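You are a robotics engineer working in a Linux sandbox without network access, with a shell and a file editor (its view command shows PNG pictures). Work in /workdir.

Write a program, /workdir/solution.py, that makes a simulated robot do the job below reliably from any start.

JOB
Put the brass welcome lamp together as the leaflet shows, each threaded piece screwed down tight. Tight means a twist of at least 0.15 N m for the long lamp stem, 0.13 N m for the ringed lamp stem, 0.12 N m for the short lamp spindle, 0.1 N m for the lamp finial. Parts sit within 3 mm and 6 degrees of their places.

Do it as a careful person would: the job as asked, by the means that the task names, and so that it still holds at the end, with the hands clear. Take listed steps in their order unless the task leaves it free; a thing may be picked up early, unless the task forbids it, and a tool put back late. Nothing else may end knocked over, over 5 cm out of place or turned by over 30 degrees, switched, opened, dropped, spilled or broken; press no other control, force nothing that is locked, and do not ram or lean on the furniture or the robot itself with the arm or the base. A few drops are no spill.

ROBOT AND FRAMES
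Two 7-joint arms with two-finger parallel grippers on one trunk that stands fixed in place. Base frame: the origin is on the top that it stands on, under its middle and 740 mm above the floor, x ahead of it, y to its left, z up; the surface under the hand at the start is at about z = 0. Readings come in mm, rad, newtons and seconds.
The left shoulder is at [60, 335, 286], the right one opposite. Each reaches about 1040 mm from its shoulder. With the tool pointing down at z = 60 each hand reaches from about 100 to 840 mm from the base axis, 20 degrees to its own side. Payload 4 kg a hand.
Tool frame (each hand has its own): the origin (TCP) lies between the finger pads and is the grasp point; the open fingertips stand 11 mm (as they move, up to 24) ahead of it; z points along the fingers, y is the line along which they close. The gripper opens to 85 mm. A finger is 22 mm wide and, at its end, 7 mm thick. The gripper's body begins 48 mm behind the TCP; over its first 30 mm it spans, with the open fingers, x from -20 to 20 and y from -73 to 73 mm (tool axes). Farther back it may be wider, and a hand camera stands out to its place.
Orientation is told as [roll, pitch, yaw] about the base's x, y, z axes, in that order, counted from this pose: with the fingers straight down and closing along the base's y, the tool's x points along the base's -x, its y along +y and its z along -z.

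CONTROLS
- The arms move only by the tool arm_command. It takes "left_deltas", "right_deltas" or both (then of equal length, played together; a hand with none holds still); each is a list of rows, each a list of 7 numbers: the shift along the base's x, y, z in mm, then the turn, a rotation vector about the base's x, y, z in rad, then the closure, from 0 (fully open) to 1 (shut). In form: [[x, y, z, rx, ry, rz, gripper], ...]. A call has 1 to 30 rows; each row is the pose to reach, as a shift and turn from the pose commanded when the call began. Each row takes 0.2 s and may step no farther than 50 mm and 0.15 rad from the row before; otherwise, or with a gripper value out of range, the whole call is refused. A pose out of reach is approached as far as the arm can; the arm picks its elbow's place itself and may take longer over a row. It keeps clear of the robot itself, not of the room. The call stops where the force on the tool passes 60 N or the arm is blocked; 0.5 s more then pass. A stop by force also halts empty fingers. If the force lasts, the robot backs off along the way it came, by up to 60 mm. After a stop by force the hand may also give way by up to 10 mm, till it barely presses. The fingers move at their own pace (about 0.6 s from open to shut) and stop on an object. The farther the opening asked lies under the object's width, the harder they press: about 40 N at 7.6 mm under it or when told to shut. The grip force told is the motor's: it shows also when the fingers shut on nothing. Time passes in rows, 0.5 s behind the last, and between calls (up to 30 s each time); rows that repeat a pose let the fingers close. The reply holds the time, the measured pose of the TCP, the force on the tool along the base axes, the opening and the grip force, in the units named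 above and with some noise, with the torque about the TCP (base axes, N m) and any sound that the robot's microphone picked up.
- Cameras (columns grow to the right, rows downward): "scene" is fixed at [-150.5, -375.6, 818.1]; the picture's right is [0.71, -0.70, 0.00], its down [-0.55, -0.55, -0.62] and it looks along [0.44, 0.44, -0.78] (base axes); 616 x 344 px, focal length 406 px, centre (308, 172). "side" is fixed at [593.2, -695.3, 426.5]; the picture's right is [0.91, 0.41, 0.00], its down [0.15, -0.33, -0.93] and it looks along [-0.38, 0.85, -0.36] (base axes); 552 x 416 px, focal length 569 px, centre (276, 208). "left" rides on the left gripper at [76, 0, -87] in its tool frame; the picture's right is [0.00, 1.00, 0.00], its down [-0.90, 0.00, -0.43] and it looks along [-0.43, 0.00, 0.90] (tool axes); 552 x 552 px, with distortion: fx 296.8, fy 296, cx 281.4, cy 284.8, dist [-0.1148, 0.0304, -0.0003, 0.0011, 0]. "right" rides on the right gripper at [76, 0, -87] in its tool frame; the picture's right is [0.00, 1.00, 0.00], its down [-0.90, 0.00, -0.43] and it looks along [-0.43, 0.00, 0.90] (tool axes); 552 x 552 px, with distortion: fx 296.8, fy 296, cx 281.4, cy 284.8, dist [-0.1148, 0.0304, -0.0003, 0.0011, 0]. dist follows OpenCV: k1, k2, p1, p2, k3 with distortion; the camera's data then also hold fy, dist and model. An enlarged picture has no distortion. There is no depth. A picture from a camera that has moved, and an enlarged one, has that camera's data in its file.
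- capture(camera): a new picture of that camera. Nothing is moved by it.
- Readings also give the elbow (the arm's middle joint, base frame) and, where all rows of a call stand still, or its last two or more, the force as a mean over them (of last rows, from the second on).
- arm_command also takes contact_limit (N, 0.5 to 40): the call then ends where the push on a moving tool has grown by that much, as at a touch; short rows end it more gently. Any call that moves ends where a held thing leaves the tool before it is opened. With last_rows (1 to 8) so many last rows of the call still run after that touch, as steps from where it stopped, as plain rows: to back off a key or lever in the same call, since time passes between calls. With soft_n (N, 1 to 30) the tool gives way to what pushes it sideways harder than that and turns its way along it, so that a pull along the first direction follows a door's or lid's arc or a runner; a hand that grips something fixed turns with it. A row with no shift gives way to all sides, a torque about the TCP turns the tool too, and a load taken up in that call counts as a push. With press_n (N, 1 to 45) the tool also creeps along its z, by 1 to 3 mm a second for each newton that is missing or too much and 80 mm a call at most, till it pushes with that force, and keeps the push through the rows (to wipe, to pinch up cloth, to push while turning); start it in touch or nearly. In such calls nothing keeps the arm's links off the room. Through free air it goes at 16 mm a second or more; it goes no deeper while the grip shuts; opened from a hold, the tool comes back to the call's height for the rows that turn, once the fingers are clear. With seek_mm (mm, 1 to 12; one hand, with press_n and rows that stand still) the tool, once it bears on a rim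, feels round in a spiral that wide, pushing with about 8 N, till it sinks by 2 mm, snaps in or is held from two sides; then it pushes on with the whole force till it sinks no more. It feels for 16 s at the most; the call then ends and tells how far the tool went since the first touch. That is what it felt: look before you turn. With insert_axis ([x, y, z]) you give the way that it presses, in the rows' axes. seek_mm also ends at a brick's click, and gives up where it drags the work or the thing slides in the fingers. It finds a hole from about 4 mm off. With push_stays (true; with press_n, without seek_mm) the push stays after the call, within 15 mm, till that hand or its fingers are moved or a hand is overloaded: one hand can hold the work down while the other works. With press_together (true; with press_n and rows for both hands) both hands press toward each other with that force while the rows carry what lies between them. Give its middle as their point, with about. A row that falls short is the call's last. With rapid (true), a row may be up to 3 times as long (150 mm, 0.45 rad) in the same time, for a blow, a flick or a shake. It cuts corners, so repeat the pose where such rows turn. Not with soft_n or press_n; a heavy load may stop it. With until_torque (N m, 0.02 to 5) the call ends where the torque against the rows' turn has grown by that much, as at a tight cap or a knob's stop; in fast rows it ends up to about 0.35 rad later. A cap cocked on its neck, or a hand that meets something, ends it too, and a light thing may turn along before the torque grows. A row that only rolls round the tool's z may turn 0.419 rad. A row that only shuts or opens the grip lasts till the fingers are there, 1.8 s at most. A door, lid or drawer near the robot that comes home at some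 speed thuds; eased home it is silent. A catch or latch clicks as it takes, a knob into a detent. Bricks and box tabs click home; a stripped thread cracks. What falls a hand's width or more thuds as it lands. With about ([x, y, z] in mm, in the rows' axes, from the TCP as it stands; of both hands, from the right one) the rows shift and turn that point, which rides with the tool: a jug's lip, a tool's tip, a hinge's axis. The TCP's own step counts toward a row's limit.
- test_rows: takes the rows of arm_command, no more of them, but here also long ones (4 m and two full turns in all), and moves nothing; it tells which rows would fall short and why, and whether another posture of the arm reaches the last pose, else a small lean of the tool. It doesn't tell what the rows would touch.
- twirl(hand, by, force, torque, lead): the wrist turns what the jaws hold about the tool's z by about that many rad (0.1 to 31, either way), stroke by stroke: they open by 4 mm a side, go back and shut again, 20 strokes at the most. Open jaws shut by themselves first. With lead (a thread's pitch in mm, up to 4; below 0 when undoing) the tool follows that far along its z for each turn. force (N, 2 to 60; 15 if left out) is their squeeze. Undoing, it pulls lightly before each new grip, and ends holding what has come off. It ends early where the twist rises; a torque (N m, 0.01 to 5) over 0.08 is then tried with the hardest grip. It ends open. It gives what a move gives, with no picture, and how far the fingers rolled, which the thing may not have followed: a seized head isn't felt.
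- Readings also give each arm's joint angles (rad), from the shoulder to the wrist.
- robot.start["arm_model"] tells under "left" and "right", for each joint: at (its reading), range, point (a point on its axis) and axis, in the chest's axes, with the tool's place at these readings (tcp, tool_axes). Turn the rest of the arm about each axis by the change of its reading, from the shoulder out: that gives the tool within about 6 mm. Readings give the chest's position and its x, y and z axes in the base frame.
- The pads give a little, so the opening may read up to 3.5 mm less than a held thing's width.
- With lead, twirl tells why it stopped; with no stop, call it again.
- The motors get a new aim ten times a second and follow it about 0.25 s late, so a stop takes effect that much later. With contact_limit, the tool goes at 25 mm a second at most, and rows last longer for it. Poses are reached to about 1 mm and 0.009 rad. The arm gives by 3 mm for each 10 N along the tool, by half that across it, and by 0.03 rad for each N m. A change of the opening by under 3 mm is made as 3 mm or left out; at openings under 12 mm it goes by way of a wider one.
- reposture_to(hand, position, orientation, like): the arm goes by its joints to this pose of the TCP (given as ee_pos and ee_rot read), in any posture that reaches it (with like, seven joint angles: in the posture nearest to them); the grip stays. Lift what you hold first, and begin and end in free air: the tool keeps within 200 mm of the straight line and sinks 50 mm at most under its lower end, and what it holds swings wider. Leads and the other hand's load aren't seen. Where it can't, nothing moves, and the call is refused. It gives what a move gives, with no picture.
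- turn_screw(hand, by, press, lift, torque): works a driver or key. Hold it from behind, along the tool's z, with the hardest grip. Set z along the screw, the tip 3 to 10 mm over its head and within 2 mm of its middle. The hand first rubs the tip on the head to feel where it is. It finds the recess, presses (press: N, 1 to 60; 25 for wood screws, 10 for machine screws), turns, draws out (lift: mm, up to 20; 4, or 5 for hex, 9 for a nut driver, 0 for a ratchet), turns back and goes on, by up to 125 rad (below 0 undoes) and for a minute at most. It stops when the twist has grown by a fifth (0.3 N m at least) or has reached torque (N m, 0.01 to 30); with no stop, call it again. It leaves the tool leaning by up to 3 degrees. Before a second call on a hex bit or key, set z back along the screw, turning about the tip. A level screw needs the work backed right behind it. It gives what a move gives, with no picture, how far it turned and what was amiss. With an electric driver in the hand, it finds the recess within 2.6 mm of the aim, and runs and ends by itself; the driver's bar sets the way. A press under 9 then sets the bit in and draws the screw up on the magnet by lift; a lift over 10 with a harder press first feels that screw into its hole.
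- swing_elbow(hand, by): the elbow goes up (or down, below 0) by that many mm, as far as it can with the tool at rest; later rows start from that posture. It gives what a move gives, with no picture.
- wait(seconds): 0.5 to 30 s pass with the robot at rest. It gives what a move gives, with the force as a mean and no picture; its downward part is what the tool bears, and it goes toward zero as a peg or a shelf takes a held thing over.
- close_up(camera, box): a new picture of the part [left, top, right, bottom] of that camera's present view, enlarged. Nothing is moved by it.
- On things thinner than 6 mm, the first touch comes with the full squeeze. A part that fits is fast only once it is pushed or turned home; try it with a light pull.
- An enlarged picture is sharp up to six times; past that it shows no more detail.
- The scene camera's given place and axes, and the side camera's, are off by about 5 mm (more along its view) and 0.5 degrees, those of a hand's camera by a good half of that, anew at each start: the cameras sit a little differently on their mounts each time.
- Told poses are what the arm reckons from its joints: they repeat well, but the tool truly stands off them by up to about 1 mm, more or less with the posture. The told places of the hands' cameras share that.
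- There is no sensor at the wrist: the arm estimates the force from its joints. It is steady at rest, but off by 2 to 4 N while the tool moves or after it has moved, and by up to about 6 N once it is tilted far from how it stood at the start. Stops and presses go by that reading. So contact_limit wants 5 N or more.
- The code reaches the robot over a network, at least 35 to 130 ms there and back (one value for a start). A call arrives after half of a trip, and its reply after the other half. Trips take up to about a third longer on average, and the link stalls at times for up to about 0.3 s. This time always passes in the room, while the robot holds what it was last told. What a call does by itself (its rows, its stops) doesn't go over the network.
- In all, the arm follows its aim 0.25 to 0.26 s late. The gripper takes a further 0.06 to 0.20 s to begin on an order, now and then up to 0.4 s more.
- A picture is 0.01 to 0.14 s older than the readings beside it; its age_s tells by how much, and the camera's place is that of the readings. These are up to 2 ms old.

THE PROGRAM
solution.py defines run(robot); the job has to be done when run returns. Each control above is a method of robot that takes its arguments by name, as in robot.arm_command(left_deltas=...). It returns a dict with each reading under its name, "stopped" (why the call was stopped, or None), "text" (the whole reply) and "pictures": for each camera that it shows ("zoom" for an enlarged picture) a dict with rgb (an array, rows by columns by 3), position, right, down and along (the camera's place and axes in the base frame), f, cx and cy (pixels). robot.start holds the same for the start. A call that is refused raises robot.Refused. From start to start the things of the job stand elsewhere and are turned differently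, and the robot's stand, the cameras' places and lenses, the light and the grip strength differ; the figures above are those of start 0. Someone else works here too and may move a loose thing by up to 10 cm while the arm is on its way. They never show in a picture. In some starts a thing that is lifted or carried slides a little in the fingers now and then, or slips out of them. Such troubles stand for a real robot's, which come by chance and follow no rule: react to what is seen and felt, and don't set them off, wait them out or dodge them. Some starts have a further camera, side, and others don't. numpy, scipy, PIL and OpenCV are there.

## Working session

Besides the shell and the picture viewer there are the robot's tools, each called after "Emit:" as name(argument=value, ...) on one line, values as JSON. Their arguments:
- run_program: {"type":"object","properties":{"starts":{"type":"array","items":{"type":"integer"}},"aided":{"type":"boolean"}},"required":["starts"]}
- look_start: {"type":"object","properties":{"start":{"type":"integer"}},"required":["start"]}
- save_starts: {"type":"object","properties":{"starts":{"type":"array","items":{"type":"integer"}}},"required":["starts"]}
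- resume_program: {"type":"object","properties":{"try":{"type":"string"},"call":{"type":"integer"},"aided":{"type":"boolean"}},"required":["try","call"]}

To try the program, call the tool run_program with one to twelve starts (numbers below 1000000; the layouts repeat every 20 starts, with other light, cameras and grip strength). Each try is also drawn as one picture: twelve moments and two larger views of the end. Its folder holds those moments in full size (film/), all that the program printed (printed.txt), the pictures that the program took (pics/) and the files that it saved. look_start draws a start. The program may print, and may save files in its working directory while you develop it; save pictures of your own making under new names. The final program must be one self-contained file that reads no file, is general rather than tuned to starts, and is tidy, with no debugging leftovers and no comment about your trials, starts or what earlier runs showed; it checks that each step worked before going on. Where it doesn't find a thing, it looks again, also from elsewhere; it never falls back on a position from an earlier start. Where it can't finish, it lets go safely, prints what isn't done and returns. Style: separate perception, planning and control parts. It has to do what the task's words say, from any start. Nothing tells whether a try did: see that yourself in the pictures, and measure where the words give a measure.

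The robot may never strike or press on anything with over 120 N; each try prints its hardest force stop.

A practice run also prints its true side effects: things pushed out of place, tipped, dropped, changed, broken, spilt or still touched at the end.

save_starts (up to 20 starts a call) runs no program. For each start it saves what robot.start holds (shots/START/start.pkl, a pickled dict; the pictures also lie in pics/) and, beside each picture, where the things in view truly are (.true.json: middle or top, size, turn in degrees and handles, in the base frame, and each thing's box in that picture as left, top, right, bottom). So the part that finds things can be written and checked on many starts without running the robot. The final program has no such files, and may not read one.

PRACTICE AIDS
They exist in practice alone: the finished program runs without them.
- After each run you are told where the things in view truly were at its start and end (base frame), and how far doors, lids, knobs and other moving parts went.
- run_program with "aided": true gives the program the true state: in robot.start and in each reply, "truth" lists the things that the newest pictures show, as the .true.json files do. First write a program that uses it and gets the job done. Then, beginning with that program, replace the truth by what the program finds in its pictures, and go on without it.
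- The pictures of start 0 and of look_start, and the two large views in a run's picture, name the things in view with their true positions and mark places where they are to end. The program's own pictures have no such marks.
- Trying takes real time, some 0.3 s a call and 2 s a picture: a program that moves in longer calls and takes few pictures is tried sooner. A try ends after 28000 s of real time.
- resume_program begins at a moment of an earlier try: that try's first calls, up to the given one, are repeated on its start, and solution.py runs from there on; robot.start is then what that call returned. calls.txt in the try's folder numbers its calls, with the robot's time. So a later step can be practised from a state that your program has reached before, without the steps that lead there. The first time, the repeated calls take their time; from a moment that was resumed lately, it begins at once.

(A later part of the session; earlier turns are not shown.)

```bash
cd /workdir && ls -la . src dev tmp/src_014 && cat src/a_head.py
```

```text
.:
total 108
drwxr-xr-x  9 agent agent  4096 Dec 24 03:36 .
drwxr-xr-x 22 root  root   4096 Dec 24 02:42 ..
drwxr-xr-x  2 agent agent  4096 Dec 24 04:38 dev
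drwxr-xr-x  2 agent agent  4096 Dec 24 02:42 pics
drwxr-xr-x 32 agent agent  4096 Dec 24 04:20 runs
drwxr-xr-x 22 agent agent  4096 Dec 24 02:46 shots
-rw-r--r--  1 agent agent 66416 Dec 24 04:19 solution.py
drwxr-xr-x  2 agent agent  4096 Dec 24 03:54 src
drwxr-xr-x  3 agent agent  4096 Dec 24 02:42 start0
drwxr-xr-x  3 agent agent  4096 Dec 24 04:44 tmp

dev:
total 8192
drwxr-xr-x 2 agent agent    4096 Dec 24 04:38 .
drwxr-xr-x 9 agent agent    4096 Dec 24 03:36 ..
-rw-r--r-- 1 agent agent    1225 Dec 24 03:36 bowlshape.py
-rw-r--r-- 1 agent agent     259 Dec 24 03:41 build.py
-rw-r--r-- 1 agent agent    5885 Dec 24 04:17 bundle.py
-rw-r--r-- 1 agent agent    1872 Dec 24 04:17 d.py
-rw-r--r-- 1 agent agent    3506 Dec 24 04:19 hooks.py
-rw-r--r-- 1 agent agent   46309 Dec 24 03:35 layouts.pkl
-rw-r--r-- 1 agent agent    3546 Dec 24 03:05 lib0.py
-rw-r--r-- 1 agent agent     296 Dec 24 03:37 load.py
-rw-r--r-- 1 agent agent     504 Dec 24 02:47 ls_truth.py
-rw-r--r-- 1 agent agent     684 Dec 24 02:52 mont.py
-rw-r--r-- 1 agent agent    3447 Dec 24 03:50 profiles.py
-rw-r--r-- 1 agent agent    1745 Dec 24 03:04 rect.py
-rw-r--r-- 1 agent agent 3130112 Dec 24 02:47 scenes0.png
-rw-r--r-- 1 agent agent 2972094 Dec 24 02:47 scenes1.png
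-rw-r--r-- 1 agent agent    1542 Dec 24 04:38 stats.py
-rw-r--r-- 1 agent agent     241 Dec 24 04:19 sub.py
-rw-r--r-- 1 agent agent     913 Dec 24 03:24 t.py
-rw-r--r-- 1 agent agent    1618 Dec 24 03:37 t1.py
-rw-r--r-- 1 agent agent    1340 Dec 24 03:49 t2.py
-rw-r--r-- 1 agent agent    1124 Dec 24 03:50 t3.py
-rw-r--r-- 1 agent agent    1525 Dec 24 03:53 t4.py
-rw-r--r-- 1 agent agent 1323870 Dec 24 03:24 v.png
-rw-r--r-- 1 agent agent  812564 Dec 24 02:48 v2.png
-rw-r--r-- 1 agent agent    1910 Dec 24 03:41 x_orbit.py

src:
total 80
drwxr-xr-x 2 agent agent  4096 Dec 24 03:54 .
drwxr-xr-x 9 agent agent  4096 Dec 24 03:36 ..
-rw-r--r-- 1 agent agent  7463 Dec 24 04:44 a_head.py
-rw-r--r-- 1 agent agent 12425 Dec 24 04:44 b_see.py
-rw-r--r-- 1 agent agent  8707 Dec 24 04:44 c_scene.py
-rw-r--r-- 1 agent agent 12872 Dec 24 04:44 d_plan.py
-rw-r--r-- 1 agent agent  7650 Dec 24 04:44 f_arm.py
-rw-r--r-- 1 agent agent  9997 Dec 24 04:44 g_job.py

tmp/src_014:
total 76
drwxr-xr-x 2 agent agent  4096 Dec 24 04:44 .
drwxr-xr-x 3 agent agent  4096 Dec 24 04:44 ..
-rw-r--r-- 1 agent agent  6536 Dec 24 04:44 a_head.py
-rw-r--r-- 1 agent agent 12007 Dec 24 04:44 b_see.py
-rw-r--r-- 1 agent agent  6290 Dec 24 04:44 c_scene.py
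-rw-r--r-- 1 agent agent 11265 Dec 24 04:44 d_plan.py
-rw-r--r-- 1 agent agent  7221 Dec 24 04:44 f_arm.py
-rw-r--r-- 1 agent agent 19589 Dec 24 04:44 g_job.py
"""Puts the brass welcome lamp together with a two-armed robot.

The file has four parts: the lamp's pieces as the leaflet shows them, perception (outlines in the
hand cameras), planning (reach and clearance) and control (the arms and the steps of the job).
Lengths are in mm, angles in rad, and places in the robot's base frame.
"""
import copy
import math
from dataclasses import dataclass, field, replace
from functools import lru_cache
from itertools import islice, product

import cv2
import numpy as np
from scipy.ndimage import map_coordinates, maximum_filter
from scipy.spatial.transform import Rotation

UP = np.array([0.0, 0.0, 1.0])


class Trouble(Exception):
    """A step did not work out; the text says how."""


class Drop(Trouble):
    """A piece has left the hand."""

    def __init__(self, load):
        super().__init__(f"the {load.piece.name} has slipped out of the hand")
        self.load = load


def wrap(angle):
    return (angle + math.pi) % (2 * math.pi) - math.pi


def turn(vector):
    """The rotation matrix of a rotation vector."""
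    return cv2.Rodrigues(np.asarray(vector, float))[0]


def heading(angle):
    return np.array([math.cos(angle), math.sin(angle), 0.0])


def at_height(point, z):
    return np.array([point[0], point[1], z], float)


def gap(a, b):
    """The distance between two places as seen from above."""
    return math.hypot(a[0] - b[0], a[1] - b[1])


@dataclass(frozen=True)
class Pose:
    """A frame: its origin, and its axes as columns."""
    origin: np.ndarray
    axes: np.ndarray = field(default_factory=lambda: np.eye(3))

    @property
    def lean(self):
        """The angle between its z axis and the vertical."""
        return math.acos(min(abs(self.axes[2, 2]), 1.0))

    def apply(self, points):
        return np.asarray(points, float) @ self.axes.T + self.origin

    def local(self, points):
        return (np.asarray(points, float) - self.origin) @ self.axes

    def inverse(self):
        return Pose(-self.origin @ self.axes, self.axes.T)

    def shifted(self, shift):
        return Pose(self.origin + shift, self.axes)

    def __matmul__(self, other):
        return Pose(self.apply(other.origin), self.axes @ other.axes)


def nudge(values):
    """The pose of a shift and a rotation vector."""
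    return Pose(np.array(values[:3], float), turn(values[3:]))


# --------------------------------------------------------------------------------------------------
# The lamp's pieces
# --------------------------------------------------------------------------------------------------

@dataclass(frozen=True, eq=False)
class Piece:
    """A turned brass piece. Its profile runs from the bottom up as (radius, height) pairs."""
    name: str
    profile: tuple
    shoulder: float         # height of the face that the next piece sits on
    grip_width: float
    waist: float            # height at which the pads bear on it
    lead: float = 0.0       # pitch of the thread that it is screwed onto; 0 if it only slips on
    twist: float = 0.0      # N m from which it counts as tight
    spouts: float = 0.0     # how far its five spouts stand out from the rim

    @property
    def radius(self):
        return max(r for r, _ in self.profile) + self.spouts

    @property
    def height(self):
        return max(z for _, z in self.profile)


FOOT = Piece("lamp foot",
             ((54.1, 0), (54.7, 6.2), (46, 9), (35, 19), (19, 27), (14.6, 30), (14.6, 35), (4.9, 35), (4.9, 58.5),
              (3.8, 60)),
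             35, 10, 49)
DISH = Piece("lamp drip dish",
             ((14.5, 0), (57.2, 7.7), (58.2, 10.8), (14.5, 4), (14.5, 16)),
             16, 29, 16.5)
LONG_STEM = Piece("long lamp stem",
                  ((15.8, 0), (15.9, 5.9), (8.5, 17.6), (14.8, 25.3), (14.9, 42.1), (7.8, 50.5), (12.9, 55.2),
                   (12.7, 59), (3.9, 59), (3.9, 78.5), (3.1, 80)),
                  59, 29.6, 30, lead=1.5, twist=0.15)
WIDE_COLLAR = Piece("wide lamp collar",
                    ((6, 0), (24.9, 1.3), (25.1, 10.5), (6, 12)),
                    12, 50, 8)
RINGED_STEM = Piece("ringed lamp stem",
                    ((13.6, 0), (13.9, 4.9), (9.8, 13.9), (12.7, 17.1), (12.8, 29.3), (8, 32), (8, 35), (12.8, 38.5),
                     (12.7, 48), (3, 48), (3, 78.8), (2.2, 80)),
                    48, 26, 28, lead=1.25, twist=0.13)
BOWL = Piece("lamp oil bowl",
             ((25, 0), (43.1, 15.7), (43.1, 16.2), (11.5, 4), (11.5, 23)),
             23, 24, 19, spouts=11)
SPINDLE = Piece("short lamp spindle",
                ((11.9, 0), (11.8, 15.9), (7, 21), (7, 24), (9.8, 26.7), (10.1, 29), (2.45, 29), (2.5, 47.8), (1.6, 49)),
                29, 24, 15, lead=1.0, twist=0.12)
SMALL_COLLAR = Piece("small lamp collar",
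                     ((4, 0), (17.9, 1.4), (18, 9.5), (4, 11)),
                     11, 36, 8)
FINIAL = Piece("lamp finial",
               ((10.9, 0), (10.9, 14), (6.9, 17.8), (11.6, 25.1), (10.9, 32), (1.1, 47)),
               47, 23.5, 15, lead=0.8, twist=0.10)
PIECES = (FOOT, DISH, LONG_STEM, WIDE_COLLAR, RINGED_STEM, BOWL, SPINDLE, SMALL_COLLAR, FINIAL)


def seat_height(piece):
    """The height of the piece's bottom in the finished lamp."""
    return float(sum(lower.shoulder for lower in PIECES[:PIECES.index(piece)]))


RING_ANGLES = np.linspace(0, 2 * math.pi, 120, endpoint=False)


@lru_cache(maxsize=None)
def piece_rings(piece):
    """The circles of the piece's profile in its own frame: rings by angles by xyz."""
    r, z = np.array(piece.profile, float).T
    radii = r[:, None] + piece.spouts * np.outer(r > r.max() - 1, np.maximum(np.cos(5 * RING_ANGLES), 0) ** 2)
    return np.stack([radii * np.cos(RING_ANGLES), radii * np.sin(RING_ANGLES), z[:, None] + 0 * radii], -1)


@dataclass(frozen=True)
class Body:
    """A piece in a pose; the origin is the middle of its bottom."""
    piece: Piece
    pose: Pose

    @property
    def origin(self):
        return self.pose.origin

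    @property
    def waist(self):
        return self.pose.apply(self.piece.waist * UP)

    def rings(self):
        return self.pose.apply(piece_rings(self.piece))


@dataclass(frozen=True)
class Thing:
    """What rests on the table as one: a loose piece, or the lamp as far as it is built."""
    pieces: tuple           # from the bottom up
    pose: Pose = Pose(np.zeros(3))

    @property
    def place(self):
        return self.pose.origin

    @property
    def bodies(self):
        seats = np.cumsum([0] + [piece.shoulder for piece in self.pieces[:-1]])
        return [Body(piece, self.pose @ Pose(seat * UP)) for piece, seat in zip(self.pieces, seats)]

    @property
    def height(self):
        """Of its highest point over the table."""
        return self.bodies[-1].rings()[..., 2].max()

    @property
    def upright(self):
        return self.pose.axes[2, 2] > math.cos(0.05) and abs(self.place[2]) < 2.5

    def moved(self, values):
        """The thing shifted, and turned about its origin by a rotation vector."""
        return Thing(self.pieces, Pose(self.place + values[:3], turn(values[3:6]) @ self.pose.axes))

    def standing(self, place=None):
        """The thing upright on the table: at the place, or under where its top is."""
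        place = self.bodies[-1].pose.apply(self.pieces[-1].height * UP) if place is None else place
        spin = math.atan2(self.pose.axes[1, 0], self.pose.axes[0, 0])
        return Thing(self.pieces, Pose(at_height(place, 0), turn(spin * UP)))
```

```bash
cd /workdir && cat src/b_see.py src/c_scene.py
```

```text
# --------------------------------------------------------------------------------------------------
# Perception
# --------------------------------------------------------------------------------------------------

PICTURE_SIZE = 552
BRASS_LEVEL = 0.08          # (red - blue) / sum: brass lies above this, the table and the hands below
EDGE_NOISE = 0.25


def fingertip_reach(opening):
    """How far the fingertips stand ahead of the grasp point."""
    return float(np.interp(opening, (0, 17, 25, 38, 51, 68, 85), (23.9, 24.1, 23.8, 22.6, 20.7, 16.7, 11)))


def hand_boxes(opening):
    """The fingers and the palm as boxes (x from, to, y from, to, z from, to) in the tool frame."""
    half, tip = opening / 2, fingertip_reach(opening)
    finger = ((-11, 11, half, half + 8, tip - 14, tip), (-11, 11, half, half + 15, tip - 42, tip - 14),
              (-20, 20, half, half + 35, -58, tip - 42))
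    mirrored = tuple((x0, x1, -y1, -y0, z0, z1) for x0, x1, y0, y1, z0, z1 in finger)
    return finger + mirrored + ((-20, 20, -73, 73, -78, -58),)


def box_corners(box):
    return np.array([(x, y, z) for x in box[0:2] for y in box[2:4] for z in box[4:6]], float)


@dataclass(frozen=True)
class Camera:
    """A camera's lens and its pose, whose axes are the picture's right, down and along."""
    pose: Pose
    focal: np.ndarray
    centre: np.ndarray
    distortion: np.ndarray

    @staticmethod
    def of(picture):
        axes = np.array([picture["right"], picture["down"], picture["along"]], float).T
        return Camera(Pose(np.array(picture["position"], float), axes),
                      np.array([picture["f"], picture.get("fy", picture["f"])], float),
                      np.array([picture["cx"], picture["cy"]], float),
                      np.array(picture.get("dist", np.zeros(5)), float))

    def at(self, pose):
        return replace(self, pose=pose)

    def project(self, points):
        local = self.pose.local(points)
        flat = np.clip(local[..., :2] / np.maximum(local[..., 2:], 1.0), -2, 2)
        x, y = flat[..., 0], flat[..., 1]
        k1, k2, p1, p2, k3 = self.distortion
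        rr = x * x + y * y
        scale = 1 + rr * (k1 + rr * (k2 + rr * k3))
        bent = np.stack([x * scale + 2 * p1 * x * y + p2 * (rr + 2 * x * x),
                         y * scale + 2 * p2 * x * y + p1 * (rr + 2 * y * y)], -1)
        return bent * self.focal + self.centre

    def point_at(self, pixels, z):
        """Where the rays through the pixels meet the level plane at height z (NaN if they don't)."""
        bent = (np.asarray(pixels, float).reshape(-1, 1, 2) - self.centre) / self.focal
        flat = cv2.undistortPoints(bent, np.eye(3), self.distortion)[:, 0]
        rays = np.column_stack([flat, np.ones(len(flat))]) @ self.pose.axes.T
        fall = np.where(rays[:, 2] < -0.05, rays[:, 2], np.nan)
        return self.pose.origin + rays * ((z - self.pose.origin[2]) / fall)[:, None]

    def pixels_per_mm(self, point):
        return self.focal[0] / max(self.pose.local(point)[2], 1.0)


def fill_hull(image, pixels, value=1):
    hull = cv2.convexHull(np.round(pixels.reshape(-1, 2) * 16).astype(np.int32))
    cv2.fillConvexPoly(image, hull, value, shift=4)


def draw(camera, bodies):
    """The pixels that the bodies cover."""
    mask = np.zeros((PICTURE_SIZE, PICTURE_SIZE), np.uint8)
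    for body in bodies:
        rings = camera.project(body.rings())
        if body.piece.spouts:
            for ring in rings:
                cv2.fillPoly(mask, [np.round(ring * 16).astype(np.int32)], 1, shift=4)
            rings = rings[:, np.cos(5 * RING_ANGLES) <= 0]
        for lower in range(len(rings) - 1):
            fill_hull(mask, rings[lower:lower + 2])
    return mask


def grown(mask, pixels):
    return cv2.dilate(mask.astype(np.uint8), cv2.getStructuringElement(cv2.MORPH_ELLIPSE, (2 * pixels + 1,) * 2)) > 0


def sample(image, pixels, order=0, outside=0):
    return map_coordinates(image, [pixels[..., 1], pixels[..., 0]], order=order, cval=outside)


class View:
    """A picture from a hand's camera, whose mount is its pose in the tool frame."""

    def __init__(self, picture, tool, opening, mount, held=None):
        self.camera = Camera.of(picture).at(tool @ mount)
        self.tool = tool
        self.rgb = cv2.GaussianBlur(picture["rgb"].astype(np.float32), (0, 0), 0.8)
        self.brassiness = (self.rgb[..., 0] - self.rgb[..., 2]) / (self.rgb.sum(2) + 6)
        self.shade = np.log(self.rgb.sum(2) + 20)
        self.hidden = draw(self.camera, [held] if held else [])
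        for box in hand_boxes(opening):
            fill_hull(self.hidden, self.camera.project(tool.apply(box_corners(box))))

    def without(self, things):
        """The view with the things counted as hidden."""
        view = copy.copy(self)
        view.hidden = self.hidden | grown(draw(self.camera, [body for thing in things for body in thing.bodies]), 4)
        return view


def contour_points(body, eye):
    """Points where the piece's surface turns away from the eye, and the contour's direction there.

    Both are in the piece's own frame. They lie on its circles and on the flanks between them.
    """
    eye = body.pose.local(eye)
    profile = np.array(body.piece.profile, float)
    steps = np.diff(np.vstack([(0, profile[0, 1]), profile, (0, profile[-1, 1])]), axis=0)
    normals = np.column_stack([steps[:, 1], -steps[:, 0]])
    distance, bearing = math.hypot(eye[0], eye[1]), math.atan2(eye[1], eye[0])
    rings = piece_rings(body.piece)
    along_rings = np.roll(rings, -1, 1) - np.roll(rings, 1, 1)
    points, directions = [], []
    for i, (r, z) in enumerate(profile):
        facing = normals[i:i + 2, :1] * (distance * np.cos(RING_ANGLES - bearing) - r) + normals[i:i + 2, 1:] * (eye[2] - z)
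        stride = int(np.clip(round(24 / r), 1, 8))
        chosen = np.flatnonzero((facing[0] * facing[1] < 0) & (np.arange(len(RING_ANGLES)) % stride == 0))
        points.append(rings[i, chosen])
        directions.append(along_rings[i, chosen])
    for (r, z), step, (outward, upward) in zip(profile[:-1], steps[1:-1], normals[1:-1]):
        cosine = (r * outward - upward * (eye[2] - z)) / (outward * distance) if outward * distance else 2
        if abs(cosine) < 1 and not body.piece.spouts:
            shares = np.linspace(0, 1, int(np.linalg.norm(step) * distance / np.linalg.norm(eye)) + 2)[1:-1, None]
            for side in (-1, 1):
                radial = heading(bearing + side * math.acos(cosine))
                flank = step[0] * radial + step[1] * UP
                points.append(r * radial + z * UP + shares * flank)
                directions.append(np.tile(flank, (len(shares), 1)))
    directions = np.vstack(directions)
    return np.vstack(points), directions / np.linalg.norm(directions, axis=1, keepdims=True)


class Outline:
    """The outline that some bodies should have in a view, and the brass edges found near it."""

    def __init__(self, view, camera, bodies, reach):
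        mask = draw(camera, bodies)
        self.points, owners, pixels, normals = [], [], [], []
        for index, body in enumerate(bodies):
            points, directions = contour_points(body, camera.pose.origin)
            here = camera.project(body.pose.apply(points))
            along = camera.project(body.pose.apply(points + 0.05 * directions)) - here
            across = along[:, ::-1] * (1, -1) / np.maximum(np.linalg.norm(along, axis=1, keepdims=True), 1e-9)
            outward = sample(mask, here - 2 * across).astype(int) - sample(mask, here + 2 * across)
            clear = sum(sample(view.hidden, here + step * across, outside=1) for step in (-4, 0, 4)) == 0
            keep = (outward != 0) & clear
            self.points.append(points[keep])
            owners.append(np.full(keep.sum(), index))
            pixels.append(here[keep])
            normals.append(across[keep] * outward[keep, None])
        self.owner, pixels, self.normals = np.concatenate(owners), np.vstack(pixels), np.vstack(normals)
        self.scale = np.array([camera.pixels_per_mm(body.pose.apply(body.piece.height / 2 * UP))
                               for body in bodies])[self.owner]
        self._find_edges(view, pixels, reach)

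    def _find_edges(self, view, pixels, reach):
        """An edge is where the brass colour ends; a step in the shade tells its place more closely."""
        span = math.ceil(max(reach * self.scale.max(initial=1), 2)) + 3
        offsets = np.arange(-span, span + 1.0)
        lines = pixels[:, None] + offsets[:, None] * self.normals[:, None]
        colour, shade = (sample(image, lines, 1, np.nan) for image in (view.brassiness, view.shade))
        fading = np.nan_to_num(colour[:, :-4] - colour[:, 4:])
        step = np.nan_to_num(np.abs(shade[:, 1:-3] - shade[:, 3:-1]))
        strength = np.maximum(fading, 0) + np.clip(fading / 0.05, 0, 1) * step
        peaks = (strength[:, 1:-1] >= np.maximum(strength[:, :-2], strength[:, 2:])) & (strength[:, 1:-1] > 0.06)
        peaks &= (colour[:, 1:-5] > BRASS_LEVEL - 0.15) & (colour[:, 5:-1] < BRASS_LEVEL + 0.03)
        best = np.argmax(peaks * strength[:, 1:-1] / (1 + (2 * offsets[3:-3] / span) ** 2), axis=1)
        rows = np.arange(len(pixels))
        before, peak, after = (strength[rows, best + k] for k in range(3))
        fraction = 0.5 * (after - before) / np.maximum(2 * peak - before - after, 1e-6)
        self.found = peaks[rows, best]
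        self.edges = pixels + (offsets[best + 3] + np.where(self.found, fraction, 0))[:, None] * self.normals
        self.backed = ~self.found & (colour[:, span:].min(axis=1) > BRASS_LEVEL)

    def misses(self, camera, bodies):
        """How far outside the found edges the bodies' outline runs, in mm, point by point."""
        pixels = np.vstack([camera.project(body.pose.apply(points)) for body, points in zip(bodies, self.points)])
        return ((pixels - self.edges) * self.normals).sum(1) / self.scale


@dataclass
class Fit:
    """The best values of a model, and how much of its outline the pictures bear out."""
    values: np.ndarray
    support: float      # share of the visible outline that lies on a brass edge
    agreement: float    # the same, leaving out where other brass lies behind the outline
    points: int         # how many of its points do
    matched: int        # how many points of all the bodies do

    @property
    def good(self):
        return self.points >= 12 and self.support > 0.35 and self.agreement > 0.75


def fit_outlines(model, views, start, spread, reach=6.0, only=None):
    """Fits model(values, view) -> (camera, bodies) to the brass edges in the views.

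    start and spread are what is known of the values beforehand, reach is how far off (in mm) the
    outline may be at first. With only, the fit is judged by the body of that index alone.
    """
    start, spread = np.array(start, float), np.array(spread, float)
    values = start.copy()
    while reach > 0.3:
        outlines = [Outline(view, *model(values, view), reach) for view in views]

        def misses(guess):
            return np.concatenate([outline.misses(*model(guess, view))[outline.found]
                                   for outline, view in zip(outlines, views)])

        now = misses(values)
        slopes = np.column_stack([(misses(values + change) - now) * 100 for change in np.diag(spread / 100)])
        step = np.zeros(len(values))
        for _ in range(6):
            trust = 1 / (1 + ((now + slopes @ step) / (0.5 * reach)) ** 2) ** 2
            weighted = slopes.T * trust / EDGE_NOISE ** 2
            step = -np.linalg.solve(weighted @ slopes + np.eye(len(values)), weighted @ now + (values - start) / spread)
        values = values + step * spread
        reach *= 0.7
    close, backed, owner = [], [], []
    for view in views:
        camera, bodies = model(values, view)
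        outline = Outline(view, camera, bodies, 0.7)
        close.append(outline.found & (np.abs(outline.misses(camera, bodies)) < np.maximum(0.5, 1.5 / outline.scale)))
        backed.append(outline.backed)
        owner.append(outline.owner)
    close, backed, owner = map(np.concatenate, (close, backed, owner))
    judged = np.ones(len(owner), bool) if only is None else owner == only
    points = int(close[judged].sum())
    return Fit(values, points / max(judged.sum(), 1), points / max((judged & ~backed).sum(), 1), points, int(close.sum()))


# The table is mapped in square cells, each with the height from which the air above it is free.
CELL = 4.0
MAP_CORNER = np.array([-100.0, -700.0])
CELLS = np.stack(np.meshgrid(np.arange(230), np.arange(350), indexing="ij"), -1) * CELL + MAP_CORNER
UNSEEN_HEIGHT = 280.0


def table_pixels(view):
    """The pixels that have the colour which prevails on the table in front of the robot."""
    red, green, blue = cv2.split(cv2.GaussianBlur(view.rgb, (0, 0), 1.0))
    tints = [tint / (red + green + blue + 6) for tint in (red - blue, green - (red + blue) / 2)]
    middle = CELLS[55:130:2, 60:290:2].reshape(-1, 2)
    pixels = view.camera.project(np.column_stack([middle, np.zeros(len(middle))]))
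    pixels = pixels[sample(view.hidden, pixels, outside=1) == 0]
    if len(pixels) < 50:
        return np.zeros(red.shape, bool)
    alike = [np.abs(tint - np.median(sample(tint, pixels))) < slack for tint, slack in zip(tints, (0.04, 0.024))]
    return (cv2.medianBlur((alike[0] & alike[1]).astype(np.uint8), 5) > 0) & (view.hidden == 0)


def free_heights(view, things):
    """For each cell, the lowest height through which the view shows the table or a known thing."""
    free = (table_pixels(view) | (view.without(things).hidden > view.hidden)).astype(np.uint8)
    heights = np.full(CELLS.shape[:2], UNSEEN_HEIGHT)
    for z in np.arange(UNSEEN_HEIGHT - 20, -1, -20):
        points = np.dstack([CELLS, np.full(CELLS.shape[:2], z)])
        local = view.camera.pose.local(points)
        in_front = np.abs(local[..., :2]).max(-1) < 1.3 * local[..., 2]
        heights[in_front & (sample(free, view.camera.project(points)) > 0)] = z
    return heights


def brass_patches(view):
    """The patches of brass that lie on the table, each with its place."""
    table = table_pixels(view)
    brass = (view.brassiness > BRASS_LEVEL + 0.03) & (view.hidden == 0)
    count, labels, stats, centres = cv2.connectedComponentsWithStats(brass.astype(np.uint8))
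    for label in range(1, count):
        place = view.camera.point_at(centres[label], 10)[0]
        if np.isnan(place).any() or stats[label, cv2.CC_STAT_AREA] < 100 * view.camera.pixels_per_mm(place) ** 2:
            continue
        patch = labels == label
        surround = grown(patch, 6) & ~grown(patch, 3) & (view.hidden == 0)
        if table[surround].sum() > 0.4 * surround.sum():
            yield patch, place


def centroid(mask):
    moments = cv2.moments(mask.astype(np.uint8), binaryImage=True)
    return np.array([moments["m10"], moments["m01"]]) / max(moments["m00"], 1)


def covered(view, thing):
    return draw(view.camera, thing.bodies) > view.hidden


def overlap(first, second):
    return np.count_nonzero(first & second) / max(np.count_nonzero(first | second), 1)


def lay_over(view, patch, thing):
    """The thing shifted to where it covers the patch, and how well it then overlaps with it."""
    level = thing.height / 4
    target, here = view.camera.point_at(centroid(patch), level)[0], thing.bodies[0].waist
    for _ in range(3):
        thing = thing.moved([*(target - here)[:2], 0, 0, 0, 0])
        drawn = covered(view, thing)
        here = view.camera.point_at(centroid(drawn), level)[0]
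        if not 0.25 < np.count_nonzero(drawn) / np.count_nonzero(patch) < 4 or np.isnan(here).any():
            return thing, 0.0
    return thing, overlap(drawn, patch)


def spins(thing):
    """The turns about the vertical from which to start a fit: only the bowl's spouts tell one."""
    return (0.0, 0.42, -0.42) if BOWL in thing.pieces and thing.pose.lean < 0.5 else (0.0,)


def locate(views, thing, doubt, reach=8.0):
    """The thing where the views show it, near where it was thought to be, and the fit.

    doubt tells how far its height and its lean may be off.
    """
    def model(values, view):
        return view.camera, thing.moved(values).bodies

    turning = 0.3 if BOWL in thing.pieces or thing.pose.lean > 0.05 else 1e-3
    fits = [fit_outlines(model, views, [0, 0, 0, 0, 0, spin], [10, 10, doubt[0], doubt[1], doubt[1], turning], reach)
            for spin in spins(thing)]
    fit = max(fits, key=lambda each: each.support)
    return thing.moved(fit.values), fit


def resting_poses(piece):
    """The piece standing, leaning and lying in all directions, each time touching the table."""
    tips = [np.zeros(3)] + [tilt * heading(angle) for tilt in (0.4, 1.0, math.pi / 2, 2.1) for angle in RING_ANGLES[::6]]
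    for axes in map(turn, tips):
        yield Thing((piece,), Pose(-(piece_rings(piece) @ axes[2]).min() * UP, axes))


def identify(views, place, pieces):
    """Which of the pieces rests at the place, in whatever pose, by views from several sides; or None."""
    patches = []
    for view in views:
        near = np.zeros(view.hidden.shape, np.uint8)
        circles = [at_height(place + 65 * heading(angle), z) for angle in RING_ANGLES[::6] for z in (0, 50)]
        fill_hull(near, view.camera.project(circles))
        table_level = np.percentile(view.brassiness[view.hidden == 0], 30)
        patches.append((near > view.hidden) & (view.brassiness > table_level + 0.12))
    clearest = max(range(len(views)), key=lambda i: patches[i].sum() / views[i].camera.pixels_per_mm(place) ** 2)
    if not patches[clearest].any():
        return None

    def match(thing):
        return np.mean([overlap(covered(view, thing), patch) for view, patch in zip(views, patches)])

    found = []
    for piece in pieces:
        laid = [lay_over(views[clearest], patches[clearest], thing) for thing in resting_poses(piece)]
        for guess in sorted((thing for thing, share in laid if share > 0.3), key=match, reverse=True)[:5]:
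            thing, fit = locate(views, guess, (5.0, 0.3), 10.0)
            print("DEV identify", piece.name, round(match(guess), 2), round(match(thing), 2), round(fit.support, 2), round(fit.agreement, 2), fit.points, np.round(thing.place, 1), np.round(thing.pose.axes[:, 2], 2))
            if fit.good and match(thing) > 0.4:
                found.append((fit.agreement + match(thing), thing))
    return max(found, key=lambda entry: entry[0])[1] if found else None


def find_mount(views, mount, thing):
    """A camera's true mount and the thing's place, from views of it from many sides; and the fit."""
    def estimate(values):
        return mount @ nudge(values[:6]), thing.moved([values[6], values[7], 0, 0, 0, values[8]])

    def model(values, view):
        refined, placed = estimate(values)
        return view.camera.at(view.tool @ refined), placed.bodies

    turning = 0.3 if BOWL in thing.pieces else 1e-3
    fit = fit_outlines(model, views, np.zeros(9), [3, 3, 4, 0.006, 0.006, 0.006, 10, 10, turning], 12.0)
    return *estimate(fit.values), fit


def find_hold(view, held):
    """How the piece sits in the hand (a Body in the tool frame), and the fit.

    One picture hardly tells a shift along the pads from one across them, so the piece is taken to
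    have slid straight down unless that leaves its outline unexplained.
    """
    def model(values, _):
        return view.camera, [Body(held.piece, view.tool @ nudge(values) @ held.pose)]

    def best(spread):
        fits = []
        for slide in (0, 10, 20, 30, 40):
            fits.append(fit_outlines(model, [view], [*(-slide * held.pose.axes[:, 2]), 0, 0, 0], spread, 8.0))
            if fits[-1].good:
                break
        return max(fits, key=lambda each: each.agreement)

    straight, askew = best((0.12, 0.4, 5, 0.003, 0.004, 0.1)), best((2, 0.4, 5, 0.005, 0.15, 0.1))
    print("DEV hold", np.round(straight.values, 3), round(straight.agreement, 2), np.round(askew.values, 3), round(askew.agreement, 2))
    fit = straight if straight.agreement > askew.agreement - 0.08 else askew
    return Body(held.piece, nudge(fit.values) @ held.pose), fit


def find_seating(view, lamp):
    """The lamp as the view shows it, how far its top piece stands above its seat and leans, and the fit."""
    def model(values, _):
        *below, top = lamp.moved(values).bodies
        pose = Pose(top.origin + values[6] * UP, turn((values[7], values[8], 0)) @ top.pose.axes)
        return view.camera, below + [Body(top.piece, pose)]

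    spread = [4, 4, 0.3, 0.002, 0.002, 0.3 if BOWL in lamp.pieces else 1e-3, 4, 0.02, 0.02]
    fits = []
    for rise in np.arange(0, 40, 8):
        fits += [fit_outlines(model, [view], [0, 0, 0, 0, 0, spin, rise, 0, 0], spread, 8.0, only=len(lamp.pieces) - 1)
                 for spin in spins(lamp)]
        if any(each.good for each in fits):
            break
    fit = max(fits, key=lambda each: (each.good, each.matched))
    return lamp.moved(fit.values).standing(), fit.values[6], math.hypot(*fit.values[7:]), fit
```

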